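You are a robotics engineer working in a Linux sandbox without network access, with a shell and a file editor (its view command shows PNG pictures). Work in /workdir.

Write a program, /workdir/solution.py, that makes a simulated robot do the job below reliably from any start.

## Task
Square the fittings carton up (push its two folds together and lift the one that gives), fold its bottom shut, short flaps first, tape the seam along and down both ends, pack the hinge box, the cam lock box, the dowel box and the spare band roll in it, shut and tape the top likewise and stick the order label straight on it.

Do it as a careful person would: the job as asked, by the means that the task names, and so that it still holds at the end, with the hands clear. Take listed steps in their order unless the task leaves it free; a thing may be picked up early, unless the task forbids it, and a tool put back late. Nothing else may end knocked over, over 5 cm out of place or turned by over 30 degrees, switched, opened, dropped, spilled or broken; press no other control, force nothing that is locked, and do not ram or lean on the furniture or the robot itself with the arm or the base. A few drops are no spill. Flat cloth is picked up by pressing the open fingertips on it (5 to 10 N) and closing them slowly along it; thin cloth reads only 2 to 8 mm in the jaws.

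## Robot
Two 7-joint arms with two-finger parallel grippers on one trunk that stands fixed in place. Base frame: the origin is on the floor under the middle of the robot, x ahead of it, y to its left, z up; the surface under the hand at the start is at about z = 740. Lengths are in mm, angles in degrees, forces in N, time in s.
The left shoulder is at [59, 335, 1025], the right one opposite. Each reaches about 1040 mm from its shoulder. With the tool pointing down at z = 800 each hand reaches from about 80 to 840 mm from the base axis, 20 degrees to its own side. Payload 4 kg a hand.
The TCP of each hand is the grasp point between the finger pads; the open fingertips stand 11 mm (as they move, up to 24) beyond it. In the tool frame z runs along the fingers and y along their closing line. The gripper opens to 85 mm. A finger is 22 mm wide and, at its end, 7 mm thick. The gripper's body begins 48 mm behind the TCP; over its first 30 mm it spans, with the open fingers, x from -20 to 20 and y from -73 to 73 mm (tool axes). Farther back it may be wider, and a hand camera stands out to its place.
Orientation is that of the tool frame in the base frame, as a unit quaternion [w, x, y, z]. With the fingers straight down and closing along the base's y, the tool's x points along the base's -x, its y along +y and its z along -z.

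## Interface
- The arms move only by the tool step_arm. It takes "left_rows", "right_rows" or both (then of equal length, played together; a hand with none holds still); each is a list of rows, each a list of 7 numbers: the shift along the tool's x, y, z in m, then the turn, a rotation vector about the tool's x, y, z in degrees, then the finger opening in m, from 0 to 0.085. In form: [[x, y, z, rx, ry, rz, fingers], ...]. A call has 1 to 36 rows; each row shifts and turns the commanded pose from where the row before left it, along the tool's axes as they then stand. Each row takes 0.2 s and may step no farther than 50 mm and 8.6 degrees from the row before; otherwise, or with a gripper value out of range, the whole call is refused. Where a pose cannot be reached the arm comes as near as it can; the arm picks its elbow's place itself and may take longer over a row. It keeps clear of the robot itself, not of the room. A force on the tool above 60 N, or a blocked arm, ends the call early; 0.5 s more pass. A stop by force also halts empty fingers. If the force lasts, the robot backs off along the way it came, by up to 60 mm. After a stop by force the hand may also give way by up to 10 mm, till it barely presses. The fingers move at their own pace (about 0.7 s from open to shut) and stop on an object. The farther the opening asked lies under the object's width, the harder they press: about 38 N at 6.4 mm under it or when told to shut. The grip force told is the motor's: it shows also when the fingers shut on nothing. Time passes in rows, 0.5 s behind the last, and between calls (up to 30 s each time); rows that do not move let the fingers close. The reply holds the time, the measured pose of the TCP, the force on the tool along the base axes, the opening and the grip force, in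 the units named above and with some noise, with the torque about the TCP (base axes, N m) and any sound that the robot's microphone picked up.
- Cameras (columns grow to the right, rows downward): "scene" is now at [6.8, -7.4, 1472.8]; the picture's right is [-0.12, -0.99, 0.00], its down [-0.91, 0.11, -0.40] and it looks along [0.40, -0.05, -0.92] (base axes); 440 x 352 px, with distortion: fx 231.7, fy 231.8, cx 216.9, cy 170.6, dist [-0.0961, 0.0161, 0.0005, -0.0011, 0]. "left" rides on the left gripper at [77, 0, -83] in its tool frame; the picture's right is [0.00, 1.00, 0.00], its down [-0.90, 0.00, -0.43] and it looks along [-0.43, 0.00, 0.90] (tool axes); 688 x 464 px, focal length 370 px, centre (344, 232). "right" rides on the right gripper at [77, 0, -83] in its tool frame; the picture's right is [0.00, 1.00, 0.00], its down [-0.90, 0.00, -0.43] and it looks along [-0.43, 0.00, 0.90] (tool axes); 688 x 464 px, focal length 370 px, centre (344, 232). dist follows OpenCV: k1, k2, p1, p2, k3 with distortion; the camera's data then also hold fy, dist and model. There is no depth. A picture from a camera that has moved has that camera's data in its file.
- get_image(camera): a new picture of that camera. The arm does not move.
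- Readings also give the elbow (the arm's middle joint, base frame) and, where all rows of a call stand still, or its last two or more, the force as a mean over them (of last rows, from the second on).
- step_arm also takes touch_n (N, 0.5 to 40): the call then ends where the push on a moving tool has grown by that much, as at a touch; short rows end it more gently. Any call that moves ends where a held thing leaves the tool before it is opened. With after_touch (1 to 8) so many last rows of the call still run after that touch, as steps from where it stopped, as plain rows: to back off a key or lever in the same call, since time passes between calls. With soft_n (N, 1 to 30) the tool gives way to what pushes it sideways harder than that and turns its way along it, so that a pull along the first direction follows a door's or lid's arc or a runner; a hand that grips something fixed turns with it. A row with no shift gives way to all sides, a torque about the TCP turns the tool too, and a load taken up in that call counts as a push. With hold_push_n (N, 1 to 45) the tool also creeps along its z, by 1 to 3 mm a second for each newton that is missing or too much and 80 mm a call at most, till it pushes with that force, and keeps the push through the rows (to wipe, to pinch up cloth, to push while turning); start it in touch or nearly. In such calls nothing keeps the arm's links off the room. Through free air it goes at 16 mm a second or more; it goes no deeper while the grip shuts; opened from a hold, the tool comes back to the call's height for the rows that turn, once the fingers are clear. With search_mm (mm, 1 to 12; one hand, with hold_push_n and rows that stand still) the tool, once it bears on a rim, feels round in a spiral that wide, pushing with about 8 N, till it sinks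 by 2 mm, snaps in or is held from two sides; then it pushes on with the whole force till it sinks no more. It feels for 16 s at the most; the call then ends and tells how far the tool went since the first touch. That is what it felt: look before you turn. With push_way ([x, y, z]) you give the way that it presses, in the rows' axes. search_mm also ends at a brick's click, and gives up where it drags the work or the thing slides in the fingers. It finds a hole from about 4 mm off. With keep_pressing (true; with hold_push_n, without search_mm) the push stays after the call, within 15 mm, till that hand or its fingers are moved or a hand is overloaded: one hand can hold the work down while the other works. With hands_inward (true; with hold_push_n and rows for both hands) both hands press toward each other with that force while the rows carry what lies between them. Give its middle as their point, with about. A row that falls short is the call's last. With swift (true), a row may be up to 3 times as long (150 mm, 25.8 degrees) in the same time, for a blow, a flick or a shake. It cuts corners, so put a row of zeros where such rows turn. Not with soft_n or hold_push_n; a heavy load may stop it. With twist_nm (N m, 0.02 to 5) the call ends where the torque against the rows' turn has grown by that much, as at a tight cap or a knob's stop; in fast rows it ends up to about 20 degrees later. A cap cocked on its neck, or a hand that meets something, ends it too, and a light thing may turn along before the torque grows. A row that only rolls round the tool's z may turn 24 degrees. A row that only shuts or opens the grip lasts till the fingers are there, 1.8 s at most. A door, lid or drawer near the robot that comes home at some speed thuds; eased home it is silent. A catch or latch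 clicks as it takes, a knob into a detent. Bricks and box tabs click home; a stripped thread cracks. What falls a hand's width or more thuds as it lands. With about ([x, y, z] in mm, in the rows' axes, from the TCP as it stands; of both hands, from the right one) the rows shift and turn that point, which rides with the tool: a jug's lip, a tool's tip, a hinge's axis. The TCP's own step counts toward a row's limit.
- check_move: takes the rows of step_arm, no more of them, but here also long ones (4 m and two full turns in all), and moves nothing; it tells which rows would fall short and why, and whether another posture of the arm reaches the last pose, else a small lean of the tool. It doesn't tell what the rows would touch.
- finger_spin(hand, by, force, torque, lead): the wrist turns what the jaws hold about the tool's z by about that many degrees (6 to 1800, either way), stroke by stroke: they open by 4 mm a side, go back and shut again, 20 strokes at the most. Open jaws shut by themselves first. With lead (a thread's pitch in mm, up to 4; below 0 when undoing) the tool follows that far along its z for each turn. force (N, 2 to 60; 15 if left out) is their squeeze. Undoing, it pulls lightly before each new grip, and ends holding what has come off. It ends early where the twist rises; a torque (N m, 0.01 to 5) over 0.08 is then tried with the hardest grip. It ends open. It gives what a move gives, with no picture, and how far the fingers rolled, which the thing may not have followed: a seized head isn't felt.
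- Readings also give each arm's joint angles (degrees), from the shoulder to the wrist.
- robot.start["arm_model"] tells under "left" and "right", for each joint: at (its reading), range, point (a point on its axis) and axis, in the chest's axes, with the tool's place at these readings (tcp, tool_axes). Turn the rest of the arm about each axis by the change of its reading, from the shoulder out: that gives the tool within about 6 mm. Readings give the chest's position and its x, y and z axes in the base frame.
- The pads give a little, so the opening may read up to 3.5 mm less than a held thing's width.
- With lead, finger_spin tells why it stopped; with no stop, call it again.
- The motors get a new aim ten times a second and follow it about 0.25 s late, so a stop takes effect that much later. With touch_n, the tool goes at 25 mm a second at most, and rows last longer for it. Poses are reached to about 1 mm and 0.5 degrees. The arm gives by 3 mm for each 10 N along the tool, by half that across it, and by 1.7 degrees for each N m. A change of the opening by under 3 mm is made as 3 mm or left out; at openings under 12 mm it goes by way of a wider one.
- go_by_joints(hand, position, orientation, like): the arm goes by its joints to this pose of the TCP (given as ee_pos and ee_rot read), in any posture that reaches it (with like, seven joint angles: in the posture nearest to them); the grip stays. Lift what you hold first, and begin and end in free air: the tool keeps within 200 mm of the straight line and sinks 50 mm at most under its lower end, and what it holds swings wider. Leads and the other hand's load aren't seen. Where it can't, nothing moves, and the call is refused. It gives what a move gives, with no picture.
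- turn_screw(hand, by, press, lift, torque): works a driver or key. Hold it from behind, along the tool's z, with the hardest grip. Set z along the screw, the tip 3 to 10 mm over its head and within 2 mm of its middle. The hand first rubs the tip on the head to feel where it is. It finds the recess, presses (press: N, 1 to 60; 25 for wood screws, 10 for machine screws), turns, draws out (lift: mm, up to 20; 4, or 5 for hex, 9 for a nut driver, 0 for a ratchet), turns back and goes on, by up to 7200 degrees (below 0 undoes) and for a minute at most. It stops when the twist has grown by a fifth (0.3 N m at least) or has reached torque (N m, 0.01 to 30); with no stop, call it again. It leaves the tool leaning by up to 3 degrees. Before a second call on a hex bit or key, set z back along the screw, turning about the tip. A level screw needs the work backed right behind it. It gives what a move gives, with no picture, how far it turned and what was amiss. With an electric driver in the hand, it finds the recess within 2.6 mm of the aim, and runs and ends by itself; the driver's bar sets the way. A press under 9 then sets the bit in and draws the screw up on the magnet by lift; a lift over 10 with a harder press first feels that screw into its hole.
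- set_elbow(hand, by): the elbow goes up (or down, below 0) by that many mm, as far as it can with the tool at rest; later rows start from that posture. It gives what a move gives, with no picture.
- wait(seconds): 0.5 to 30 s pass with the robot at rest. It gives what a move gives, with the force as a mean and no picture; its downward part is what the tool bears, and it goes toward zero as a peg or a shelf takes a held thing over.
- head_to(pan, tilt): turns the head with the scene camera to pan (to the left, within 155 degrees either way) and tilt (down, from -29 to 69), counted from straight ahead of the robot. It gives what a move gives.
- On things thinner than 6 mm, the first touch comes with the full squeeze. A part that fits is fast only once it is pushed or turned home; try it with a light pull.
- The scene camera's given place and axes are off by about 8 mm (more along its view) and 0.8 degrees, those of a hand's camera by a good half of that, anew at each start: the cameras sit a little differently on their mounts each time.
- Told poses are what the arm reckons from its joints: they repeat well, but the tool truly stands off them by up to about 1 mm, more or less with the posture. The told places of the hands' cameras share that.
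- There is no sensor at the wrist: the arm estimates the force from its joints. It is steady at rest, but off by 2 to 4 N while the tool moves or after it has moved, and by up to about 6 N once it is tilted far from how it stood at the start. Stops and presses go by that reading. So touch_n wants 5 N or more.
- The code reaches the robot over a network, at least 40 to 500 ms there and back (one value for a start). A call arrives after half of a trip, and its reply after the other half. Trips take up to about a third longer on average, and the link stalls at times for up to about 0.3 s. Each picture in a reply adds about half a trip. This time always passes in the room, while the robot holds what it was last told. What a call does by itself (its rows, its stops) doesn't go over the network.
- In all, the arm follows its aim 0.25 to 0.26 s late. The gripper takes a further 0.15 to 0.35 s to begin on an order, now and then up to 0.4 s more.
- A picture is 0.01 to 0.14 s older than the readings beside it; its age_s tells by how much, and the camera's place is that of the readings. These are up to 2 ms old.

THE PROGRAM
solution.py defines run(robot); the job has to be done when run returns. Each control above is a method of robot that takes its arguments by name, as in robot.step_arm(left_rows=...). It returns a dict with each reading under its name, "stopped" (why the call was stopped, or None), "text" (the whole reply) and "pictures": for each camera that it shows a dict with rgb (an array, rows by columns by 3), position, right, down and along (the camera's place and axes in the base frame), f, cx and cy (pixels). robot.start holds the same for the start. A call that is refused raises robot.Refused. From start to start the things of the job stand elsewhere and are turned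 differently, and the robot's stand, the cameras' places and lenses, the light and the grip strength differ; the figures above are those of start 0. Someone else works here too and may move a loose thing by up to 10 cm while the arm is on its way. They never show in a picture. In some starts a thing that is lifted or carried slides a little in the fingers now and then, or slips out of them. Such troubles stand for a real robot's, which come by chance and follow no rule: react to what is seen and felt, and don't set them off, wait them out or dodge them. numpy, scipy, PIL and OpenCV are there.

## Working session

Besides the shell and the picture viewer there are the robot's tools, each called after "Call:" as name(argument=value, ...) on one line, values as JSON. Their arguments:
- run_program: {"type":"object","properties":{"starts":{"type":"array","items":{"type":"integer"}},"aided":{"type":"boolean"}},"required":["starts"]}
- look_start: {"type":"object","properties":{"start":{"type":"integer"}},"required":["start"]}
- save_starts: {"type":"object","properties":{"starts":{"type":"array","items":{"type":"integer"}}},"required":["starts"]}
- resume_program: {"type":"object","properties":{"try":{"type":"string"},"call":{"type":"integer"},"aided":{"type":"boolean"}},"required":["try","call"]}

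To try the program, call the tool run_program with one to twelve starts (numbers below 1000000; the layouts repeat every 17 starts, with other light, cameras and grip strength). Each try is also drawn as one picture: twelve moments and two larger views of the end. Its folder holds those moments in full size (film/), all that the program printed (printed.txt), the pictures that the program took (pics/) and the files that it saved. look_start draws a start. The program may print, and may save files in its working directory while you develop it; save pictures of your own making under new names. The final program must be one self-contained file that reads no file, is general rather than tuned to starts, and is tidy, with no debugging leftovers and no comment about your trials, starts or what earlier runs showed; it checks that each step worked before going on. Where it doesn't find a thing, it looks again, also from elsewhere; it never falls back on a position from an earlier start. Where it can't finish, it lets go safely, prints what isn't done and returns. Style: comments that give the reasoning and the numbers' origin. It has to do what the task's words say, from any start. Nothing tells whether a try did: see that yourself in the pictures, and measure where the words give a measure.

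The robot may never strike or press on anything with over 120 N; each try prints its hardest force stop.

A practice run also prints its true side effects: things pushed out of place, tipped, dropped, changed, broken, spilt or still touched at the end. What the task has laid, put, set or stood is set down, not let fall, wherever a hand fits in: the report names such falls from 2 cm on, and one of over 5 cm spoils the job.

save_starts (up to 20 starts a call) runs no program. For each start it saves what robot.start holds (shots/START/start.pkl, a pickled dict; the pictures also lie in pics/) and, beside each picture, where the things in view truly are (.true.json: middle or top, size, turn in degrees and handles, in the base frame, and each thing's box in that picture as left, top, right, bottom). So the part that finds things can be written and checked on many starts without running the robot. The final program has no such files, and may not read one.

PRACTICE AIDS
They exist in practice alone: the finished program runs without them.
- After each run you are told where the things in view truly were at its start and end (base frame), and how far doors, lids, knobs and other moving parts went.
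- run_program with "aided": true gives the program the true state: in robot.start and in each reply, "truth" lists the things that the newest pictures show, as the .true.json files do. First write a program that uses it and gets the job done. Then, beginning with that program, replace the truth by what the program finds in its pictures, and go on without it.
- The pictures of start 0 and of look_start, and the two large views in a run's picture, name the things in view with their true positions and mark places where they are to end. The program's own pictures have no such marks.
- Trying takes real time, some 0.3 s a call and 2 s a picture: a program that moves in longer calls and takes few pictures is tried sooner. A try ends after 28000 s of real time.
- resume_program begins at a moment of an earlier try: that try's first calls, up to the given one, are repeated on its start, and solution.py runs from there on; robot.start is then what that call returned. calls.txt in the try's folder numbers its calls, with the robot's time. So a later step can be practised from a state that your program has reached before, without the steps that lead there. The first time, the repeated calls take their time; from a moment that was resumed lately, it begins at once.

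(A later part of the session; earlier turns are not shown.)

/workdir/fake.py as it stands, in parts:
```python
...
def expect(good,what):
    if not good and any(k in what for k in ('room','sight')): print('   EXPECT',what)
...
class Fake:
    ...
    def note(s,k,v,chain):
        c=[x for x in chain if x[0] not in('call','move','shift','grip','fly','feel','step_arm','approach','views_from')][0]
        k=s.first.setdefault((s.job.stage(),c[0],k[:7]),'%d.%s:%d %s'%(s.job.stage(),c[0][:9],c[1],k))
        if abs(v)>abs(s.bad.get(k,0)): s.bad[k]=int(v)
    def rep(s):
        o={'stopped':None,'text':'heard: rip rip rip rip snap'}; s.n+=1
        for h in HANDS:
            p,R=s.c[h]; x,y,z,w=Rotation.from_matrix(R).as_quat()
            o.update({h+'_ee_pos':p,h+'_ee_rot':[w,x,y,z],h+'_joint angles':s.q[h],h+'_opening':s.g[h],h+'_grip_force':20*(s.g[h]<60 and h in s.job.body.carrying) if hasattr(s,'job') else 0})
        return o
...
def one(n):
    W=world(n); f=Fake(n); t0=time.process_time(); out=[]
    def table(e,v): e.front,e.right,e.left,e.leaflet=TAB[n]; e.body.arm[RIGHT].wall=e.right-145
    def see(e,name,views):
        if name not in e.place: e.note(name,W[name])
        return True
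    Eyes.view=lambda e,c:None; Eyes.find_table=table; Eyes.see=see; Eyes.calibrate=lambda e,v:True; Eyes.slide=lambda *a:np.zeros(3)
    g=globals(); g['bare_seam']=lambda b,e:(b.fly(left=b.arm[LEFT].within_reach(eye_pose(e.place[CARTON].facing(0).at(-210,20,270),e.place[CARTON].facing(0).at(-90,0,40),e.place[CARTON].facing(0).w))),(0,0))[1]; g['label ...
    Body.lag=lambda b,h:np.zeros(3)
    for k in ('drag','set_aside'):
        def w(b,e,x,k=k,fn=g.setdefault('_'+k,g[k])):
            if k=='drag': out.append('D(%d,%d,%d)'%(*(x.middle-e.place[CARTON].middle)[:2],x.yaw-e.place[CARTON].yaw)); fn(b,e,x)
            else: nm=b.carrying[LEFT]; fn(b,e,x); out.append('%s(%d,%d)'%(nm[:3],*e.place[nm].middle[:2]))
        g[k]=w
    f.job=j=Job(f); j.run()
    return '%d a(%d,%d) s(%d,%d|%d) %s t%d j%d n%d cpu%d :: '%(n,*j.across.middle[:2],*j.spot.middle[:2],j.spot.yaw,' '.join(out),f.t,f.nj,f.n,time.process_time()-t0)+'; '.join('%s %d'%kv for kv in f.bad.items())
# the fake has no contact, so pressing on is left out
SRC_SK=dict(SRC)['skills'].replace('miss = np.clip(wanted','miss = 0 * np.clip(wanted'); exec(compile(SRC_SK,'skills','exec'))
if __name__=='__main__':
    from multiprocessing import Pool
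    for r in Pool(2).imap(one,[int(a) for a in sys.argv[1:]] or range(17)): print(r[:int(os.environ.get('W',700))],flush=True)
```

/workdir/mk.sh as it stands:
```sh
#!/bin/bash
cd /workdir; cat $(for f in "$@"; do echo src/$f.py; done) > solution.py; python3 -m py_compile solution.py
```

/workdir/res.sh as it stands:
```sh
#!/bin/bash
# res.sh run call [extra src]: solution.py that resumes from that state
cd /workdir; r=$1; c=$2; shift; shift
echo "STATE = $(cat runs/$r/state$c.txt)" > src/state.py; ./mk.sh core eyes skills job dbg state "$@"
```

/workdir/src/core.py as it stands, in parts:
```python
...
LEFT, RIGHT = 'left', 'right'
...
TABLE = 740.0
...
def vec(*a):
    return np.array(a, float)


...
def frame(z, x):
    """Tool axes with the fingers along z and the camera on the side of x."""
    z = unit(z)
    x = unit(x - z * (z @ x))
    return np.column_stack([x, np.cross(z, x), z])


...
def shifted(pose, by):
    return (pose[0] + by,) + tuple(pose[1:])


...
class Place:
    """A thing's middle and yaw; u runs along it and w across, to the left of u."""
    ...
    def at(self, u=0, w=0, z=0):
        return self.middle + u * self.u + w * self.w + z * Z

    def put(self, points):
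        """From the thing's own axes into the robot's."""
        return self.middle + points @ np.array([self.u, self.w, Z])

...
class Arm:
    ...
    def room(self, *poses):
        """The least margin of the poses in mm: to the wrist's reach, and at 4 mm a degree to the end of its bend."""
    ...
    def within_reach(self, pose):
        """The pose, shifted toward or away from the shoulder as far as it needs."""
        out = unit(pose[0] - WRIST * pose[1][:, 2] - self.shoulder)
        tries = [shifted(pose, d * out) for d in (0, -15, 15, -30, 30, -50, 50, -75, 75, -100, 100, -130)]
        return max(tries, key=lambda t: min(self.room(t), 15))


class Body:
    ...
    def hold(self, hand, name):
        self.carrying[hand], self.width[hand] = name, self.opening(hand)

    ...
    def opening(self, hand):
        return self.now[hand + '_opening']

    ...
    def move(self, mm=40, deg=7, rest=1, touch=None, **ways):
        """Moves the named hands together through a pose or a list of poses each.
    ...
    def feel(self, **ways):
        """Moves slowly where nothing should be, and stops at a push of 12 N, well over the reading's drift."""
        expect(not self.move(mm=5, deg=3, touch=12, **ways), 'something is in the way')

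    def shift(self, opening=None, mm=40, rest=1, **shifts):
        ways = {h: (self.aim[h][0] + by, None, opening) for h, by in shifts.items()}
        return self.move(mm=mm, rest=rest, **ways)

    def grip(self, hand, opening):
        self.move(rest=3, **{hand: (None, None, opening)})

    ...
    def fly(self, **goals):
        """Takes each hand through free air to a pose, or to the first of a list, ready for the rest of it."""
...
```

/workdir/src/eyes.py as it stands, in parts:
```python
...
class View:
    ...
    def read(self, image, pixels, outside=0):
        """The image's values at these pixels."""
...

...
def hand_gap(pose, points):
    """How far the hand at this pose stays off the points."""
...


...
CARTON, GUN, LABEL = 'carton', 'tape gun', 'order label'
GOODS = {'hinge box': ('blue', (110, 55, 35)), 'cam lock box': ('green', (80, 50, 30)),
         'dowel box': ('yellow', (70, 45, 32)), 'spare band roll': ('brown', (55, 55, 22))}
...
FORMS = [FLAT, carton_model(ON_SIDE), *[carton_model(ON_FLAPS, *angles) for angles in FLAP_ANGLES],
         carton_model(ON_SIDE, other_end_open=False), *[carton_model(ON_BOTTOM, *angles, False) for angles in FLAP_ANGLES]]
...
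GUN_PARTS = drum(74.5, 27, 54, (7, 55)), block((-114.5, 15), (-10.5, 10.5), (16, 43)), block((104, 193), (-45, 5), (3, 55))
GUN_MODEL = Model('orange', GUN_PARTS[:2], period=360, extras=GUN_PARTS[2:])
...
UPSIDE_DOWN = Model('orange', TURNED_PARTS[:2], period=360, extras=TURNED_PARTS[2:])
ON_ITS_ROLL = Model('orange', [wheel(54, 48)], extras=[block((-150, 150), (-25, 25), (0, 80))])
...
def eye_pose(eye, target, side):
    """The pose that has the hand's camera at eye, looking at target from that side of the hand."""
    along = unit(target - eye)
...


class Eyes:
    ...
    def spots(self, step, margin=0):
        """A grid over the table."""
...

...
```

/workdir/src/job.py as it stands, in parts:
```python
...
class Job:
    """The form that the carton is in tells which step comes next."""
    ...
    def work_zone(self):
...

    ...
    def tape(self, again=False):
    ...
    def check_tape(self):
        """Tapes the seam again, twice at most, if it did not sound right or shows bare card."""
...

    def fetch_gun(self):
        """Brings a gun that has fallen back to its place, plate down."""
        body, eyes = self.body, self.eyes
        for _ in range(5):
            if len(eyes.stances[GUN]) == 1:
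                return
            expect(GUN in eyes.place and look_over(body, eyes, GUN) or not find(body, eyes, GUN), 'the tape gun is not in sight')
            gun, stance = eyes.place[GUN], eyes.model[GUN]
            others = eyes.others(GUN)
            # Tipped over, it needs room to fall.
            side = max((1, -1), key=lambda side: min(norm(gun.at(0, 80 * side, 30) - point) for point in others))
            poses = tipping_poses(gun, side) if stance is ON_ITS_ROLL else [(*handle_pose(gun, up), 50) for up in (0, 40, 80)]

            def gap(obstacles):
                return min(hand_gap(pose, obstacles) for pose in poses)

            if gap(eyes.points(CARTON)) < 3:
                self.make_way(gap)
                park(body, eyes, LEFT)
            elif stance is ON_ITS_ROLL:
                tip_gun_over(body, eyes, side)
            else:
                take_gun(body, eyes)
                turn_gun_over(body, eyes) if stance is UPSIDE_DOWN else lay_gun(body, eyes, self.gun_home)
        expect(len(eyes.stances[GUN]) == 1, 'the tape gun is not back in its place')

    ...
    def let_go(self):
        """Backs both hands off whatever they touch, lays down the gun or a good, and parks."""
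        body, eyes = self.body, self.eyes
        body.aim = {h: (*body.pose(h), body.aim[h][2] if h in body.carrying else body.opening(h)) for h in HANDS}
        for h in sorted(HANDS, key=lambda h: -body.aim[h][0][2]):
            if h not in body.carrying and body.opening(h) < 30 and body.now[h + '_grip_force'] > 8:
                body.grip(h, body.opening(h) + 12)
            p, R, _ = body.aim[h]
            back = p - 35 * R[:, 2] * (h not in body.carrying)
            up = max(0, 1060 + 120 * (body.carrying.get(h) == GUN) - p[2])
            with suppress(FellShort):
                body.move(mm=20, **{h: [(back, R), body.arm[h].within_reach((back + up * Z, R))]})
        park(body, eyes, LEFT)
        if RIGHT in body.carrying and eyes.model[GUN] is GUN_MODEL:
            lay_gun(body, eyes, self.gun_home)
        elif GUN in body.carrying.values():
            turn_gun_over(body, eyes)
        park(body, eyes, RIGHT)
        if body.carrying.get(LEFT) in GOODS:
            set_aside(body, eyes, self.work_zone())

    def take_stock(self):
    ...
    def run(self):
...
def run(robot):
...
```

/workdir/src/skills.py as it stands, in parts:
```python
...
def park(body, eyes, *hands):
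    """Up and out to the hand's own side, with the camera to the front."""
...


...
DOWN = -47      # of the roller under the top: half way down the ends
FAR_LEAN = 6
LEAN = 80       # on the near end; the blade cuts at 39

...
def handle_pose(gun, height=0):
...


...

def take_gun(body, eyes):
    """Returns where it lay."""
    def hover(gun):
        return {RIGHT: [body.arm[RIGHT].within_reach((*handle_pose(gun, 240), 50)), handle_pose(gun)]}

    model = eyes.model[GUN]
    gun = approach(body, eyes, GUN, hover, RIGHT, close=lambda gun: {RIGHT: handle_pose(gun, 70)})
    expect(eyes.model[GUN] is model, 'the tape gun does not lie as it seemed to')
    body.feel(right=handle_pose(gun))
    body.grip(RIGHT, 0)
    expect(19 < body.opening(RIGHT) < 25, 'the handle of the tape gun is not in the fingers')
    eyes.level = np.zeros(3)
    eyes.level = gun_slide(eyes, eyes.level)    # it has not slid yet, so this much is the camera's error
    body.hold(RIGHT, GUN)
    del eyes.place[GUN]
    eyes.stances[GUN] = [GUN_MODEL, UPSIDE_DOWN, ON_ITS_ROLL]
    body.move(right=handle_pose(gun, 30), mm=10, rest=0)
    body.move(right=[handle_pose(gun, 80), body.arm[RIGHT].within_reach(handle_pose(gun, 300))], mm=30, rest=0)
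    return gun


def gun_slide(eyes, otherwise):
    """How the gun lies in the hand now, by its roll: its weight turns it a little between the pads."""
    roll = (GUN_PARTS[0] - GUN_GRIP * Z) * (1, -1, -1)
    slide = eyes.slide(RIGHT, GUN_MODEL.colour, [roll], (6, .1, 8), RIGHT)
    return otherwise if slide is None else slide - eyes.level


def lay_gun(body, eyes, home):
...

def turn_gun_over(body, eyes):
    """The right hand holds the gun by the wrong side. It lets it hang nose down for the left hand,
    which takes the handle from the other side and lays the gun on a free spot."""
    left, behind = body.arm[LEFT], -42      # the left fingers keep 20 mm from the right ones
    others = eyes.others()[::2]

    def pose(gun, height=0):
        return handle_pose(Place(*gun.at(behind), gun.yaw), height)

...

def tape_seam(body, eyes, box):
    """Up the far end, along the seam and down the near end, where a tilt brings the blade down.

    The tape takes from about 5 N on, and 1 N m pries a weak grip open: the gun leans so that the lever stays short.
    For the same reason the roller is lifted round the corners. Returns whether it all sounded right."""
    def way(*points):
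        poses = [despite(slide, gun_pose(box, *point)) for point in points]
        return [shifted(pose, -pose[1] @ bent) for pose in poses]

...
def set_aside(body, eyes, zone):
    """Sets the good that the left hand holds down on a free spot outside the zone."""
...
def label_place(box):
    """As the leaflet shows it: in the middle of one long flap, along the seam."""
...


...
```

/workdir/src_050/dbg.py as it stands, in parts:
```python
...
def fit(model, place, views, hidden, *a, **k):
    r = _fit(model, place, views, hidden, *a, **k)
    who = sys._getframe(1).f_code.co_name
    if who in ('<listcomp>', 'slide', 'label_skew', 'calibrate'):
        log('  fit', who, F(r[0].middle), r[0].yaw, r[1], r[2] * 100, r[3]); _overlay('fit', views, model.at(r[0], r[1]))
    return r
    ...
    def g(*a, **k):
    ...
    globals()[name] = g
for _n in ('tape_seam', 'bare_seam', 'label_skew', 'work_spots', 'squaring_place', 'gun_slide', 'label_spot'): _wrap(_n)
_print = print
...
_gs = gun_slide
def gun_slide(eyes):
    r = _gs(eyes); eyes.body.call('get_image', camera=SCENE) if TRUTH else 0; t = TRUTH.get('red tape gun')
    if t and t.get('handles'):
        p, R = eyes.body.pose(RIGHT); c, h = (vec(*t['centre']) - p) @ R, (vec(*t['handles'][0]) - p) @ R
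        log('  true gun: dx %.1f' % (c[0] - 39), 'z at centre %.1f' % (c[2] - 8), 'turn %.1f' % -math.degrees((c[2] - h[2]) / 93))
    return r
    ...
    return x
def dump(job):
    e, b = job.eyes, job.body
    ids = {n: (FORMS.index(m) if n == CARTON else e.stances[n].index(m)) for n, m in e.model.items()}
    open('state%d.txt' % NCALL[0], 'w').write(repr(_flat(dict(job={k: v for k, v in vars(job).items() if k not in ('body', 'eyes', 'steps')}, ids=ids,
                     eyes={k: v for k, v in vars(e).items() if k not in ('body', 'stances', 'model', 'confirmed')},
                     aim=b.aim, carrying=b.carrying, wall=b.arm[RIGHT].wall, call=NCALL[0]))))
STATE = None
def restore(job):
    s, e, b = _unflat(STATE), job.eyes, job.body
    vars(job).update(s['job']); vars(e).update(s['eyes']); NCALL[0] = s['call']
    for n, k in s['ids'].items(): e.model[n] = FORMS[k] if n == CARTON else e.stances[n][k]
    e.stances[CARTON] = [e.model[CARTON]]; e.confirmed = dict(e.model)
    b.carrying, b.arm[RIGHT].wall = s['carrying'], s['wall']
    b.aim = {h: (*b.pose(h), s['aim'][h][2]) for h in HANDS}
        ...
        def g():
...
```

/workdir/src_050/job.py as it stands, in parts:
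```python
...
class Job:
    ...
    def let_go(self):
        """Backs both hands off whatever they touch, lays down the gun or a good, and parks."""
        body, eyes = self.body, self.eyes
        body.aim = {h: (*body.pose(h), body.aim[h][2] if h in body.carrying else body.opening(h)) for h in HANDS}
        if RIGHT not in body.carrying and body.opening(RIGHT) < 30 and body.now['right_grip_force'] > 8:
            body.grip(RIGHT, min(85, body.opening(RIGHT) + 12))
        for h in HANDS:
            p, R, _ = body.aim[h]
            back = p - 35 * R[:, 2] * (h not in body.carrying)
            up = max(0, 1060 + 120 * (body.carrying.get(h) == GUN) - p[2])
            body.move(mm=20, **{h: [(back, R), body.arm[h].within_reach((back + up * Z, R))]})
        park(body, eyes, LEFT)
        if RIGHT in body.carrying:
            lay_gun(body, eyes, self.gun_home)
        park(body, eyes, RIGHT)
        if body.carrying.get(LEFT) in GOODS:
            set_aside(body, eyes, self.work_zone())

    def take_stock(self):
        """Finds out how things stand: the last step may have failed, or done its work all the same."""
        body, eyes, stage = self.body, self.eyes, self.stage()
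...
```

```bash
cd /workdir; cat > /tmp/ed1.py <<'EOF'
import re
def sub(path, a, b, n=1):
    t=open(path).read(); assert t.count(a)>=1, (path, a[:60]); 
    assert n!=1 or t.count(a)==1, (path, a[:60], t.count(a))
    open(path,'w').write(t.replace(a,b))
S='src/skills.py'
t=open(S).read()
i=t.index('def turn_gun_over'); j=t.index('def tape_seam')
new='''BEHIND = -42    # the left fingers take the handle here, 20 mm from the right ones


def left_handle_pose(gun, height=0):
    return handle_pose(Place(*gun.at(BEHIND), gun.yaw), height)


def free_gun_spot(body, eyes):
    """A place right of the carton where the left hand can lay the gun down and the right one can take it."""
    others = eyes.others()[::2]

    def merit(gun):
        outline = gun.put(np.vstack([GUN_PARTS[0][:24:2], np.linspace((-115, 0, 0), (190, -30, 0), 12)]))
        gap = min(cdist(outline[:, :2], others[:, :2]).min(), eyes.room(outline[:16]).min(), eyes.room(outline[16:]).min() + 30,
                  hand_gap((*left_handle_pose(gun), 50), others), hand_gap((*handle_pose(gun), 50), others))
        reach = min(body.arm[LEFT].room(left_handle_pose(gun, 150)), body.arm[RIGHT].room(handle_pose(gun, 70)))
        return min(gap, 25) + min(reach, 15) - abs(gun.yaw) / 10

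    return max((Place(*spot, TABLE, yaw) for spot in eyes.spots(25, 20) for yaw in (-40, -20, 0)
                if -350 < spot[1] < eyes.place[CARTON].middle[1] - 100), key=merit)


def turn_gun_over(body, eyes):
    """The right hand holds the gun by the wrong side. It lets it hang nose down for the left hand,
    which takes the handle from the other side and lays the gun down."""
    spot = free_gun_spot(body, eyes)
    point = vec(550, spot.middle[1] + 20, TABLE + 340)
    # The fingertips of each hand reach 3 mm past the handle, whose middle is 7.5 beyond the TCP.
    given, taken = (point - 7.5 * Y, frame(Y, -Z)), (point + 7.5 * Y - BEHIND * Z, frame(-Y, -Z), 55)
    body.fly(right=given)
    body.fly(left=[shifted(taken, 110 * Y), taken, body.arm[LEFT].within_reach(left_handle_pose(spot, 260)), left_handle_pose(spot)])
    body.feel(left=taken)
    body.grip(LEFT, 0)
    expect(19 < body.opening(LEFT) < 25, 'the left hand has missed the handle')
    body.hold(LEFT, body.carrying.pop(RIGHT))
    body.grip(RIGHT, 55)
    body.shift(right=-110 * Y, mm=15)
    park(body, eyes, RIGHT)
    set_gun_aside(body, eyes, spot)


def set_gun_aside(body, eyes, spot):
    above = body.arm[LEFT].within_reach(left_handle_pose(spot, 260))
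    body.fly(left=[above, left_handle_pose(spot)])
    body.move(left=left_handle_pose(spot, 170))
    body.move(left=left_handle_pose(spot), mm=8, rest=2)      # slowly: held this far back, its nose may hang
    del body.carrying[LEFT]
    eyes.note(GUN, spot, GUN_MODEL)
    body.grip(LEFT, 50)
    body.move(left=[left_handle_pose(spot, 60), above])
    park(body, eyes, LEFT)


'''
open(S,'w').write(t[:i]+new+t[j:])
sub(S,'''def take_gun(body, eyes):
    """Returns where it lay."""
''','''def take_gun(body, eyes):
''')
sub(S,'''mm=30, rest=0)
    return gun
''','''mm=30, rest=0)
''')
sub(S,'FAR_LEAN = 6\n','FAR_LEAN = 6    # of the gun on the far end; the push then points at the grip\n')
J='src/job.py'
sub(J,'''        if RIGHT in body.carrying and eyes.model[GUN] is GUN_MODEL:
            lay_gun(body, eyes, self.gun_home)
        elif GUN in body.carrying.values():
            turn_gun_over(body, eyes)
        park(body, eyes, RIGHT)
        if body.carrying.get(LEFT) in GOODS:
            set_aside(body, eyes, self.work_zone())
''','''        if RIGHT in body.carrying:
            self.put_gun_down()
        park(body, eyes, RIGHT)
        if body.carrying.get(LEFT) == GUN:
            set_gun_aside(body, eyes, free_gun_spot(body, eyes))
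        elif body.carrying.get(LEFT) in GOODS:
            set_aside(body, eyes, self.work_zone())
''')
sub(J,'''                turn_gun_over(body, eyes) if stance is UPSIDE_DOWN else lay_gun(body, eyes, self.gun_home)
''','''                self.put_gun_down()
''')
sub(J,'''    def fetch_gun(self):''','''    def put_gun_down(self):
        if self.eyes.model[GUN] is UPSIDE_DOWN:
            turn_gun_over(self.body, self.eyes)
        else:
            lay_gun(self.body, self.eyes, self.gun_home)

    def fetch_gun(self):''')
D='src/dbg.py'
sub(D,"'label_skew', 'calibrate'","'find_label', 'calibrate'")
sub(D,"'label_skew', 'work_spots'","'find_label', 'free_gun_spot', 'work_spots'")
sub(D,'''def gun_slide(eyes):
    r = _gs(eyes);''','''def gun_slide(eyes, otherwise):
    r = _gs(eyes, otherwise);''')
sub(D,"e.stances[n].index(m)) for n","GUNS.index(m) if n == GUN else e.stances[n].index(m)) for n")
sub(D,"def dump(job):","GUNS = [GUN_MODEL, UPSIDE_DOWN, ON_ITS_ROLL]\ndef dump(job):")
sub(D,"aim=b.aim, carrying=b.carrying,","aim=b.aim, carrying=b.carrying, width=b.width, loose=len(e.stances[GUN]) > 1,")
sub(D,"e.model[n] = FORMS[k] if n == CARTON else e.stances[n][k]","e.model[n] = FORMS[k] if n == CARTON else GUNS[k] if n == GUN else e.stances[n][k]\n    if s.get('loose'): e.stances[GUN] = list(GUNS)\n    b.width = s.get('width', {h: b.opening(h) for h in s['carrying']}); e.level = e.level * np.ones(3)")
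F='fake.py'
sub(F,"g['label_skew']=lambda *a:0;","g['find_label']=lambda b,e:(b.fly(right=b.arm[RIGHT].within_reach(eye_pose(e.place[CARTON].at(z=380),e.place[CARTON].middle,X))),label_place(e.place[CARTON]))[1];")
sub(F,"20*(s.g[h]<60 and h in s.job.body.carrying)","20*(h in s.job.body.carrying)")
sub(F,"    f.job=j=Job(f); j.run()\n","""    f.job=j=Job(f)
    if os.environ.get('GUN'):
        def again(tape=j.tape):
            tape(); e=j.eyes; park(j.body,e,LEFT); e.stances[GUN]=[GUN_MODEL,UPSIDE_DOWN]; e.note(GUN,e.place[GUN],UPSIDE_DOWN); j.fetch_gun(); j.labelled=True
        j.steps[4]=('tape',again)
        fs=g.setdefault('_fs',g['free_gun_spot']); g['free_gun_spot']=lambda b,e:(lambda p:(out.append('G(%d,%d,%d)'%(*p.middle[:2],p.yaw)),p)[1])(fs(b,e))
    j.run()
""")
EOF
python3 /tmp/ed1.py && ./mk.sh core eyes skills job dbg && time W=500 python3 fake.py
```

```text
0 a(514,20) s(454,180|-10) dow(622,356) cam(362,416) hin(702,256) t1172 j27 n404 cpu16 :: 10.park:8 l miss q57 47; 10.let_go:318 l miss q57 50; 10.let_go:318 hands -7; 10.park:8 hands 8
1 a(618,180) s(594,180|-15) dow(466,488) cam(466,608) D(0,89,-57) t1127 j23 n385 cpu15 :: 
2 a(634,140) s(622,160|-15) spa(498,416) hin(698,416) t1104 j20 n376 cpu14 :: 
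3 a(603,40) s(567,160|-20) hin(715,368) D(75,15,15) t1117 j30 n380 cpu15 :: 
4 a(630,140) s(630,140|-15) dow(682,424) t1068 j18 n359 cpu12 :: 
5 a(603,100) s(567,140|-20) cam(707,456) dow(567,456) t1145 j26 n389 cpu14 :: 
6 a(639,120) s(591,160|-20) dow(679,408) cam(499,528) D(-15,45,-5) t1120 j19 n380 cpu14 :: 
7 a(637,120) s(601,120|-25) dow(589,544) t1106 j25 n373 cpu14 :: 
8 a(630,100) s(594,180|-15) dow(466,396) hin(726,396) cam(586,416) spa(486,496) D(45,15,-8) t1204 j24 n417 cpu16 :: 
9 a(634,140) s(622,160|-15)  t1050 j21 n351 cpu14 :: 
10 a(589,80) s(589,160|-20) cam(661,544) t1122 j29 n382 cpu14 :: 
11 a(637,120) s(601,120|-25) dow(509,404) t1082 j24 n362 cpu13 :: 
12 a(578,40) s(530,160|-15) cam(694,392) hin(754,272) t1159 j31 n401 cpu16 :: 
13 a(634,120) s(598,120|-25) hin(618,428) t1086 j24 n367 cpu14 :: 
14 a(629,100) s(617,160|-15) cam(613,528) dow(453,368) D(45,90,-6) t1133 j26 n389 cpu15 :: 10.take_labe:753 l tape #5 1
15 a(618,160) s(618,160|-15) spa(674,432) cam(514,432) hin(734,392) dow(594,432) D(75,135,-3) t1184 j23 n412 cpu15 :: 
16 a(617,80) s(569,180|-15) hin(725,388) cam(565,428) t1145 j30 n394 cpu15 :: 
real	2m15.477s
user	4m10.183s
sys	0m1.641s
```

```bash
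cd /workdir; ls runs/050_start12/state* runs/050_start1/state* runs/050_start2/state* runs/050_start6/state* | tr '\n' ' '; grep "^==" runs/050_start12/log.txt; grep "^==" runs/050_start1/log.txt;  grep "^==" runs/050_start6/log.txt; cat ev.sh sh.sh; ls src/e*.py; cat src/e6.py
```

```text
runs/050_start1/state0.txt runs/050_start1/state1013.txt runs/050_start1/state1054.txt runs/050_start1/state1118.txt runs/050_start1/state115.txt runs/050_start1/state1181.txt runs/050_start1/state1246.txt runs/050_start1/state125.txt runs/050_start1/state1313.txt runs/050_start1/state1377.txt runs/050_start1/state1441.txt runs/050_start1/state1503.txt runs/050_start1/state1563.txt runs/050_start1/state1628.txt runs/050_start1/state167.txt runs/050_start1/state1692.txt runs/050_start1/state1755.txt runs/050_start1/state1819.txt runs/050_start1/state1833.txt runs/050_start1/state2038.txt runs/050_start1/state2064.txt runs/050_start1/state2087.txt runs/050_start1/state2110.txt runs/050_start1/state237.txt runs/050_start1/state305.txt runs/050_start1/state382.txt runs/050_start1/state445.txt runs/050_start1/state506.txt runs/050_start1/state568.txt runs/050_start1/state631.txt runs/050_start1/state696.txt runs/050_start1/state709.txt runs/050_start1/state770.txt runs/050_start1/state888.txt runs/050_start1/state89.txt runs/050_start1/state901.txt runs/050_start12/state0.txt runs/050_start12/state103.txt runs/050_start12/state113.txt runs/050_start12/state157.txt runs/050_start12/state225.txt runs/050_start12/state239.txt runs/050_start12/state251.txt runs/050_start12/state263.txt runs/050_start12/state463.txt runs/050_start12/state476.txt runs/050_start12/state584.txt runs/050_start12/state627.txt runs/050_start12/state694.txt runs/050_start12/state708.txt runs/050_start12/state81.txt runs/050_start2/state0.txt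 runs/050_start2/state137.txt runs/050_start2/state203.txt runs/050_start2/state282.txt runs/050_start2/state368.txt runs/050_start2/state410.txt runs/050_start2/state422.txt runs/050_start2/state530.txt runs/050_start2/state570.txt runs/050_start2/state630.txt runs/050_start2/state70.txt runs/050_start2/state700.txt runs/050_start2/state760.txt runs/050_start2/state774.txt runs/050_start2/state85.txt runs/050_start2/state95.txt runs/050_start6/state0.txt runs/050_start6/state105.txt runs/050_start6/state146.txt runs/050_start6/state226.txt runs/050_start6/state287.txt runs/050_start6/state325.txt runs/050_start6/state372.txt runs/050_start6/state386.txt runs/050_start6/state493.txt runs/050_start6/state526.txt runs/050_start6/state569.txt runs/050_start6/state599.txt runs/050_start6/state627.txt runs/050_start6/state658.txt runs/050_start6/state688.txt runs/050_start6/state717.txt runs/050_start6/state84.txt runs/050_start6/state95.txt == 0 square the carton up call 0
== 1 stand it bottom up call 81
== 2 fold the short bottom flaps call 103
== 3 fold the long bottom flaps call 113
== 4 tape the bottom call 157
== 4 tape the bottom call 225
== 4 tape the bottom call 239
== 4 tape the bottom call 251
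== 5 turn it over call 263
== 6 stand it upright call 463
== 7 pack it and fold the short top flaps call 476
== 8 fold the long top flaps call 584
== 9 tape the top call 627
== 9 tape the top call 694
== 10 stick the label on call 708
== 0 square the carton up call 0
== 1 stand it bottom up call 89
== 2 fold the short bottom flaps call 115
== 3 fold the long bottom flaps call 125
== 4 tape the bottom call 167
== 4 tape the bottom call 237
== 4 tape the bottom call 305
== 4 tape the bottom call 382
== 4 tape the bottom call 445
== 4 tape the bottom call 506
== 4 tape the bottom call 568
== 4 tape the bottom call 631
== 4 tape the bottom call 696
== 5 turn it over call 709
== 5 turn it over call 770
== 6 stand it upright call 888
== 7 pack it and fold the short top flaps call 901
== 8 fold the long top flaps call 1013
== 9 tape the top call 1054
== 9 tape the top call 1118
== 9 tape the top call 1181
== 9 tape the top call 1246
== 9 tape the top call 1313
== 9 tape the top call 1377
== 9 tape the top call 1441
== 9 tape the top call 1503
== 9 tape the top call 1563
== 9 tape the top call 1628
== 9 tape the top call 1692
== 9 tape the top call 1755
== 9 tape the top call 1819
== 10 stick the label on call 1833
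== 10 stick the label on call 2038
== 10 stick the label on call 2064
== 10 stick the label on call 2087
== 10 stick the label on call 2110
== 0 square the carton up call 0
== 1 stand it bottom up call 84
== 2 fold the short bottom flaps call 95
== 3 fold the long bottom flaps call 105
== 4 tape the bottom call 146
== 5 turn it over call 226
== 5 turn it over call 287
== 5 turn it over call 325
== 6 stand it upright call 372
== 7 pack it and fold the short top flaps call 386
== 7 pack it and fold the short top flaps call 493
== 8 fold the long top flaps call 526
== 9 tape the top call 569
== 9 tape the top call 599
== 9 tape the top call 627
== 9 tape the top call 658
== 9 tape the top call 688
== 9 tape the top call 717
#!/bin/bash
# ev.sh dir pattern [after] [before]
sed 's/ *#.*//; s/the commanded pose.*//; s/the force on the tool changed by as much as was asked/TOUCH/; s/ cpu.*//' /workdir/runs/$1/log.txt | grep -E -A${3:-0} -B${4:-0} "$2" | cut -c1-${W:-190}
#!/bin/bash
# like ev.sh but without the flap angles
W=600 ./ev.sh "$@" | sed -E 's/ W [^ ]* [^ ]* [^ ]* B [^ ]* [^ ]* [^ ]* [^ ]* T [^ ]* [^ ]* [^ ]* [^ ]*//' | cut -c1-${W:-200}
src/e1.py
src/e2.py
src/e3.py
src/e4.py
src/e5.py
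src/e6.py
src/eyes.py
def run(robot):
    body = Body(robot); eyes = Eyes(body); NCALL[0] = 169
    box = Place(573, 100, 864, -15); body.aim[RIGHT] = (*body.pose(RIGHT), 0)
    p, R = body.pose(RIGHT); P = p + R @ ROLLER
    log('roller', (P - box.middle) @ np.array([box.u, box.w, Z]).T)
    def pose(du, dz, lean):
        R = frame(box.w, leaning(box.u, lean))
        return P + du * box.u + dz * Z - R @ ROLLER, R
    def go(*pts, **k):
        body.move(right=[pose(*q) for q in pts], **{**dict(mm=4, deg=2.5, rest=3), **k})
        log('    ', pts[-1], 'torque', np.round(vec(*body.now['right_wrist_torque']) @ body.pose(RIGHT)[1], 2).tolist(), 'open', body.opening(RIGHT))
    def pic():
        body.call('get_image', camera=RIGHT); body.call('get_image', camera=SCENE)
    log('torque', vec(*body.now['right_wrist_torque']) @ R); pic()
    go((0, 30, 53)); go((0, 0, 53))
    go((3, 0, 53)); go((3, 30, 53)); go((3, 0, 53)); pic()
    go((-14, 0, 53)); go((-14, 0, 70)); pic()
    go((0, 0, 70)); pic(); go((0, 30, 70)); go((0, 0, 70))
    go((3, 0, 70)); go((3, 30, 70)); go((3, 0, 70)); pic()
```

```bash
cd /workdir; time GUN=1 W=600 python3 fake.py
```

```text
0 a(514,20) s(454,180|-10) dow(622,356) cam(362,416) hin(702,256) G(432,-254,0) t592 j14 n207 cpu11 :: 5.turn_gun_:482 hands -22
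1 a(618,180) s(594,180|-15) dow(466,488) cam(466,608) D(0,89,-57) G(536,-167,0) t555 j13 n192 cpu11 :: 5.turn_gun_:482 hands -22
2 a(634,140) s(622,160|-15) spa(498,416) hin(698,416) G(588,-144,0) t530 j10 n182 cpu10 :: 5.turn_gun_:482 hands -21
3 a(603,40) s(567,160|-20) hin(715,368) D(75,15,15) G(485,-227,0) t535 j15 n183 cpu11 :: 5.turn_gun_:482 hands -22
4 a(630,140) s(630,140|-15) dow(682,424) G(632,-71,0) t502 j11 n170 cpu9 :: 5.turn_gun_:482 hands -21
5 a(603,100) s(567,140|-20) cam(707,456) dow(567,456) G(497,-219,0) t559 j12 n192 cpu10 :: 5.turn_gun_:482 hands -22
6 a(639,120) s(591,160|-20) dow(679,408) cam(499,528) D(-15,45,-5) G(569,-152,0) t549 j10 n189 cpu10 :: 5.turn_gun_:482 hands -21; 5.turn_gun_:486 r wall 9
7 a(637,120) s(601,120|-25) dow(589,544) G(579,-151,0) t515 j8 n173 cpu9 :: 5.turn_gun_:482 hands -22
8 a(630,100) s(594,180|-15) dow(466,396) hin(726,396) cam(586,416) spa(486,496) D(45,15,-8) G(536,-169,0) t634 j13 n226 cpu12 :: 5.turn_gun_:482 hands -22
9 a(634,140) s(622,160|-15) G(588,-138,0) t474 j11 n157 cpu9 :: 5.turn_gun_:482 hands -21
10 a(589,80) s(589,160|-20) cam(661,544) G(531,-176,0) t542 j15 n186 cpu10 :: 5.turn_gun_:482 hands -22; 5.turn_gun_:486 r wall 9
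11 a(637,120) s(601,120|-25) dow(509,404) G(579,-151,0) t495 j9 n166 cpu8 :: 5.turn_gun_:482 hands -22
12 a(578,40) s(530,160|-15) cam(694,392) hin(754,272) G(484,-223,0) t567 j16 n198 cpu11 :: 5.turn_gun_:482 hands -22
13 a(634,120) s(598,120|-25) hin(618,428) G(588,-142,0) t510 j11 n174 cpu10 :: 5.turn_gun_:482 hands -22
14 a(629,100) s(617,160|-15) cam(613,528) dow(453,368) D(45,90,-6) G(523,-192,0) t567 j17 n200 cpu10 :: 5.turn_gun_:482 hands -22
15 a(618,160) s(618,160|-15) spa(674,432) cam(514,432) hin(734,392) dow(594,432) D(75,135,-3) G(584,-138,0) t604 j11 n216 cpu10 :: 5.turn_gun_:482 hands -21
16 a(617,80) s(569,180|-15) hin(725,388) cam(565,428) G(475,-222,0) t571 j17 n197 cpu10 :: 5.turn_gun_:482 hands -22
real	1m37.530s
user	2m59.730s
sys	0m1.413s
```

```bash
cd /workdir; cat > src/stop5.py <<'EOF'
class Done(Exception): pass
def _to(self):
    self.check_tape(); self.labelled = True
Job.turn_over = _to
EOF
./res.sh 050_start12 157 stop5
```

```text
(no output)
```

Call:
resume_program(try="050_start12", call=157, aided=true)

```text
start 12: the program ran to its end; ended at 529 s after 68 calls; force stops 0; side effects: none; picture: runs/051_start12/film.png
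truly, at the start (base frame, mm): fittings carton middle [515.0, 65.0, 742.0], turned -90.0 degrees; hinge box middle [687.0, 256.0, 757.0], turned 19.0 degrees; fittings carton inside top [473.0, 65.0, 818.0], turned -90.0 degrees; cam lock box middle [399.0, 284.0, 755.0], turned -126.0 degrees; dowel box middle [501.0, 453.0, 756.0], turned -93.0 degrees; spare band roll middle [591.0, 345.0, 751.0], turned -175.0 degrees; order label middle [552.0, -450.0, 815.0], turned -90.0 degrees; fittings carton back bottom flap middle [429.0, -85.0, 751.0], turned to 0.0 degrees (shut 90.0, open 0.0); fittings carton front bottom flap middle [429.0, 65.0, 742.0], turned to 0.0 degrees (shut 90.0, open 0.0); fittings carton back wall middle [515.0, -85.0, 751.0], turned to 178.0 degrees (shut 90.0, open 0.0); fittings carton left bottom flap middle [433.0, 100.0, 748.0], turned to 0.0 degrees (shut 90.0, open 0.0); fittings carton left wall middle [515.0, 100.0, 748.0], turned to 2.0 degrees (shut 90.0, open 0.0); fittings carton back top flap middle [601.0, -85.0, 751.0], turned to 0.0 degrees (shut 90.0, open 0.0); fittings carton left top flap middle [597.0, 100.0, 748.0], turned to 0.0 degrees (shut 90.0, open 0.0); fittings carton front top flap middle [601.0, 65.0, 742.0], turned to 0.0 degrees (shut 90.0, open 0.0); red tape gun middle [538.0, -295.0, 769.0], turned 0.0 degrees
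truly, at the end (base frame, mm): fittings carton middle [508.0, 82.0, 864.0], turned -15.0 degrees; hinge box middle [756.0, 271.0, 757.0], turned -1.0 degrees; fittings carton inside top [528.0, 156.0, 906.0], turned -15.0 degrees; cam lock box middle [694.0, 391.0, 755.0], turned 180.0 degrees; dowel box middle [501.0, 453.0, 756.0], turned -93.0 degrees; spare band roll middle [591.0, 345.0, 751.0], turned -175.0 degrees; order label middle [552.0, -450.0, 815.0], turned -90.0 degrees; fittings carton back bottom flap middle [542.0, 192.0, 912.0], turned to 90.3 degrees (shut 90.0, open 0.0); fittings carton left bottom flap middle [458.0, 173.0, 908.0], turned to 90.0 degrees (shut 90.0, open 0.0); fittings carton back wall middle [552.0, 229.0, 864.0], turned to 91.9 degrees (shut 90.0, open 0.0); fittings carton front bottom flap middle [518.0, 118.0, 912.0], turned to 90.3 degrees (shut 90.0, open 0.0); fittings carton left wall middle [422.0, 184.0, 864.0], turned to 88.1 degrees (shut 90.0, open 0.0); fittings carton back top flap middle [552.0, 229.0, 778.0], turned to 0.1 degrees (shut 90.0, open 0.0); order label dispenser middle [602.0, -450.0, 777.0], turned -90.0 degrees; fittings carton right wall middle [638.0, 127.0, 864.0], turned to 88.1 degrees (shut 90.0, open 0.0); red tape gun middle [535.0, -292.0, 769.0], turned 0.0 degrees
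truly, parts that move: fittings carton back bottom flap turns from 90 (shut) to 0 (open) degrees: 0 at the start, 0 to 90.3 on the way, 90.3 at the end; fittings carton front bottom flap turns from 90 (shut) to 0 (open) degrees: 0 at the start, 0 to 90.5 on the way, 90.3 at the end; fittings carton back wall turns from 90 (shut) to 0 (open) degrees: 178 at the start, 45 to 178 on the way, 91.9 at the end; fittings carton left bottom flap turns from 90 (shut) to 0 (open) degrees: 0 at the start, 0 to 133.9 on the way, 90 at the end; fittings carton left wall turns from 90 (shut) to 0 (open) degrees: 2 at the start, 2 to 135 on the way, 88.1 at the end; fittings carton back top flap turns from 90 (shut) to 0 (open) degrees: 0 at the start, -0.7 to 1.1 on the way, 0.1 at the end; fittings carton left top flap turns from 90 (shut) to 0 (open) degrees: 0 at the start, 0 to 0 on the way, -0 at the end; fittings carton front top flap turns from 90 (shut) to 0 (open) degrees: 0 at the start, -0.8 to 3.9 on the way, 1.4 at the end
The carton is packed, taped and labelled.
```

```bash
cd /workdir; W=170 ./sh.sh 051_start12 "." | head -90; ls runs/051_start12 runs/051_start12/pics | head -60
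```

```text
== 4 tape the bottom call 157
158 by_joints:384 J r[422 26 1050] e[1 0 0] F[-2 -1 0] g0/16 | 507,82,864 y-15 t90
159 hold_shut:1309  l[467 216 1052] e[1 -0 -1] F[0 -1 -0] g56/0 r[471 6 1111] e[1 0 1] F[1 -1 2] g85/0 | 507,82,864 y-15 t90
160 hold_shut:1309  l[454 180 1052] e[1 -0 -1] F[-1 1 0] g56/0 r[487 -1 1130] e[1 0 0] F[1 -0 0] g85/0 | 507,82,864 y-15 t90
  see carton True l+r+s sh [68 66 20 13 65] [529 156 864] y-14.1 form 4 [3 81 73 53 51] moved [-1 -4] 1 err [2 -0] 0.9
164 hold_shut:1310  l[453 174 993] e[0 -0 0] F[1 -0 0] g56/0 | 507,82,864 y-15 t90
165 hold_shut:1311  l[454 173 933] e[1 -2 10] F[-1 1 22] g60/8 | 507,82,864 y-15 t90
166 take_gun:1321  r[497 -313 1018] e[-1 -1 1] F[0 1 0] g50/0 | 507,81,864 y-15 t90
  see tape g True r sh [94] [499 -312 740] y-0.1   moved [0 -0] -0 
168 take_gun:1321  r[500 -312 847] e[1 1 0] F[-0 -1 3] g50/0 | 507,81,864 y-15 t90
  see tape g True r sh [89] [498 -314 740] y-0.0   moved [-1 -1] 0 err [-1 -0] -0.0
170 take_gun:1323  r[500 -311 776] e[1 1 -1] F[-1 -2 3] g50/0 | 507,81,864 y-15 t90
171 take_gun:1324  r[500 -312 777] e[1 1 -0] F[0 -2 1] g22/23 | 507,81,864 y-15 t90
  fit slide [0 -0 0] -0.0 [0.2 0.  2.8] 69.8 116
  -> gun_slide [0.2 0.  2.8]
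  true gun: dx -1.0 z at centre -0.0 turn -0.3
174 take_gun:1331  r[500 -312 806] e[1 1 -0] F[1 0 -3] g22/24 | 507,81,864 y-15 t90
175 take_gun:1332  r[499 -312 1076] e[0 0 -0] F[-1 -1 -4] g22/24 | 507,81,864 y-15 t90
176 tape_seam:1458  r[713 101 1136] e[-0 0 2] F[-0 1 -1] g22/24 | 507,81,864 y-15 t90
177 by_joints:384 J r[714 101 1134] e[0 -0 1] F[0 3 -2] g22/24 | 507,81,864 y-15 t90
  fit slide [-0 0 0] 0.0 [-0.4  0.   1.9] 55.6 117
  -> gun_slide [-0.6 -0.  -0.9]
  true gun: dx -0.9 z at centre 1.3 turn -1.2
180 tape_seam:1461  r[698 105 1063] e[-1 -0 -0] F[0 2 -1] g22/24 | 507,81,864 y-15 t90
181 roll:1439  r[656 115 1065] e[3 -2 0] F[6 0 -2] g22/24 | 507,81,864 y-15 t90  rip
182 tape_end:1452  r[656 115 1090] e[3 -2 -0] F[4 -0 -0] g22/24 | 507,81,864 y-15 t90  rip, rip
183 roll:1439  r[653 117 1106] e[-0 0 5] F[1 -0 7] g22/24 | 507,81,864 y-15 t90  rip
184 roll:1439  r[597 131 1105] e[-0 1 5] F[1 0 6] g22/24 | 507,81,864 y-15 t90  rip, rip
185 tape_seam:1468  l[453 174 972] e[0 0 0] F[0 -1 -1] g56/0 | 507,82,864 y-15 t90 STOP stopped in row 3 (left hand): the held thing left the tool; 
186 tape_seam:1468  l[452 175 973] e[-0 -0 -0] F[1 -1 -0] g56/0 r[597 130 1105] e[0 0 5] F[-0 1 7] g22/24 | 507,82,864 y-15 t90
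187 tape_seam:1469  l[476 272 974] e[-1 1 1] F[-1 -0 -1] g56/0 | 507,82,864 y-15 t90
188 tape_seam:1470  l[548 234 970] e[-0 -0 1] F[1 0 -0] g60/0 | 507,82,864 y-15 t90
189 tape_seam:1471  l[545 219 944] e[-0 -0 -0] F[-1 0 1] g60/0 | 507,82,864 y-15 t90
190 tape_seam:1472  l[545 219 934] e[-0 -1 10] F[1 -0 19] g62/3 | 507,81,864 y-15 t90
191 roll:1439  r[460 165 1102] e[0 0 5] F[1 -0 8] g22/24 | 507,82,864 y-15 t90  rip, rip, rip, rip
192 roll:1439  r[437 171 1099] e[-0 1 3] F[1 0 5] g22/23 | 507,82,864 y-15 t90
193 tape_seam:1474  r[307 204 1056] e[0 1 1] F[0 2 6] g22/24 | 507,82,864 y-15 t90  rip, rip, rip, rip
194 tape_seam:1474  r[307 204 1056] e[0 1 1] F[0 2 6] g22/24 | 507,82,864 y-15 t90
195 tape_seam:1476  r[235 223 964] e[1 1 -1] F[0 1 -1] g22/24 | 507,82,864 y-15 t90
196 roll:1439  r[240 222 965] e[-4 3 -0] F[-6 3 -1] g22/24 | 507,81,864 y-15 t90  rip
197 tape_end:1452  r[241 221 929] e[-3 2 -0] F[-9 1 1] g22/23 | 508,81,864 y-15 t90  rip, rip
198 tape_seam:1478  r[284 210 995] e[0 1 -1] F[-0 3 -3] g22/24 | 508,81,864 y-15 t90
199 tape_seam:1481  r[320 201 1024] e[-0 1 -1] F[-2 3 -1] g22/24 | 508,81,864 y-15 t90  snap
200 tape_seam:1484  r[327 199 1038] e[1 1 0] F[-1 1 -2] g22/24 | 508,81,864 y-15 t90
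201 tape_seam:1485  r[351 193 1153] e[-0 1 0] F[-1 1 -0] g22/24 | 508,81,864 y-15 t90
202 tape_seam:1486  l[545 220 962] e[0 0 0] F[1 0 1] g60/0 | 508,82,864 y-15 t90 STOP stopped in row 3 (left hand): the held thing left the tool; 
203 tape_seam:1486  l[546 219 964] e[0 -0 -0] F[1 0 0] g60/0 r[351 192 1153] e[-0 -0 -0] F[-0 2 -2] g22/24 | 508,82,864 y-15 t90
204 tape_seam:1487  l[557 268 1034] e[-0 -0 0] F[2 -0 -2] g60/0 | 508,82,864 y-15 t90
  -> tape_seam True
205 lay_gun:1343  r[498 -313 1078] e[-0 -1 1] F[-1 -1 -2] g22/24 | 508,82,864 y-15 t90
206 lay_gun:1344  r[498 -311 886] e[-1 2 -0] F[2 1 -2] g22/24 | 508,82,864 y-15 t90
  fit slide [0 -0 0] -0.0 [1.8 0.  1.9] 73.7 118
  -> gun_slide [ 1.6 -0.  -0.9]
  true gun: dx 0.1 z at centre 1.4 turn -1.7
209 lay_gun:1346  r[497 -310 817] e[-0 3 -0] F[3 -0 -1] g22/24 | 508,82,864 y-15 t90
210 lay_gun:1347  r[497 -310 778] e[-0 3 1] F[-0 -3 1] g22/24 | 508,82,864 y-15 t90
211 lay_gun:1351  r[497 -310 776] e[-0 3 -1] F[1 -4 2] g50/0 | 508,82,864 y-15 t90
212 lay_gun:1352  r[498 -312 1016] e[-1 0 -1] F[-0 -1 2] g50/0 | 508,82,864 y-15 t90
== 5 turn it over call 212
213 by_joints:384 J l[557 268 1034] e[0 0 0] F[0 -0 -1] g60/0 | 508,82,864 y-15 t90
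214 bare_seam:1497  l[368 173 1041] e[1 -1 0] F[1 1 0] g85/0 | 508,82,864 y-15 t90
215 settle:410  l[367 173 1095] e[-0 -0 -0] F[1 -2 0] g85/0 | 508,82,864 y-15 t90
216 by_joints:384 J l[367 174 1095] e[0 0 -0] F[1 -1 -0] g85/0 | 508,82,864 y-15 t90
217 settle:413  l[367 174 1040] e[-0 0 -0] F[-0 -0 0] g85/0 | 508,82,864 y-15 t90
  see carton True l+s sh [89] [529 155 864] y-14.6 form 5 [1 90 90 90 90] moved [-0 -1] -1 err [1 -1] 0.4
  -> bare_seam 0.0 0.0
221 let_go:2074  l[349 166 1089] e[-0 1 0] F[0 -0 0] g85/0 | 508,82,864 y-15 t90
222 let_go:2074  r[498 -312 1094] e[-0 0 -1] F[0 -0 2] g50/0 | 508,82,864 y-15 t90
223 by_joints:384 J l[349 165 1089] e[0 0 0] F[-1 -1 -1] g85/0 | 508,82,864 y-15 t90
224 let_go:2075  l[500 335 1079] e[-0 -0 -1] F[-1 -1 1] g85/0 | 508,82,864 y-15 t90
225 let_go:2078  r[500 -385 1080] e[0 0 -0] F[-1 -1 2] g50/0 | 508,82,864 y-15 t90
!! The carton is packed, taped and labelled.
table 334 -648 548 [(758.0, -251.0), (758.0, 179.0)] {'scene': [-1.6, -4.0, 1.1, 0.5, -0.3, -0.0], 'left': [2.5, 3.7, -8.1, -0.2, -0.1, 0.6], 'right': [1.1, 2.9, 1.8, 0.7
runs/051_start12:
calls.txt
film
film.png
log.txt
o163_car.jpg
o167_tap.jpg
o169_tap.jpg
o172_fit.jpg
o178_fit.jpg
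o207_fit.jpg
o219_car.jpg
pics
printed.txt
solution.py
state157.txt
state212.txt

runs/051_start12/pics:
197_left.json
197_left.png
198_right.json
198_right.png
199_scene.json
199_scene.png
203_right.json
203_right.png
205_right.json
205_right.png
208_right.json
208_right.png
209_scene.json
209_scene.png
214_right.json
214_right.png
215_scene.json
215_scene.png
246_right.json
246_right.png
247_scene.json
247_scene.png
258_left.json
258_left.png
259_scene.json
259_scene.png
260_left.json
260_left.png
```

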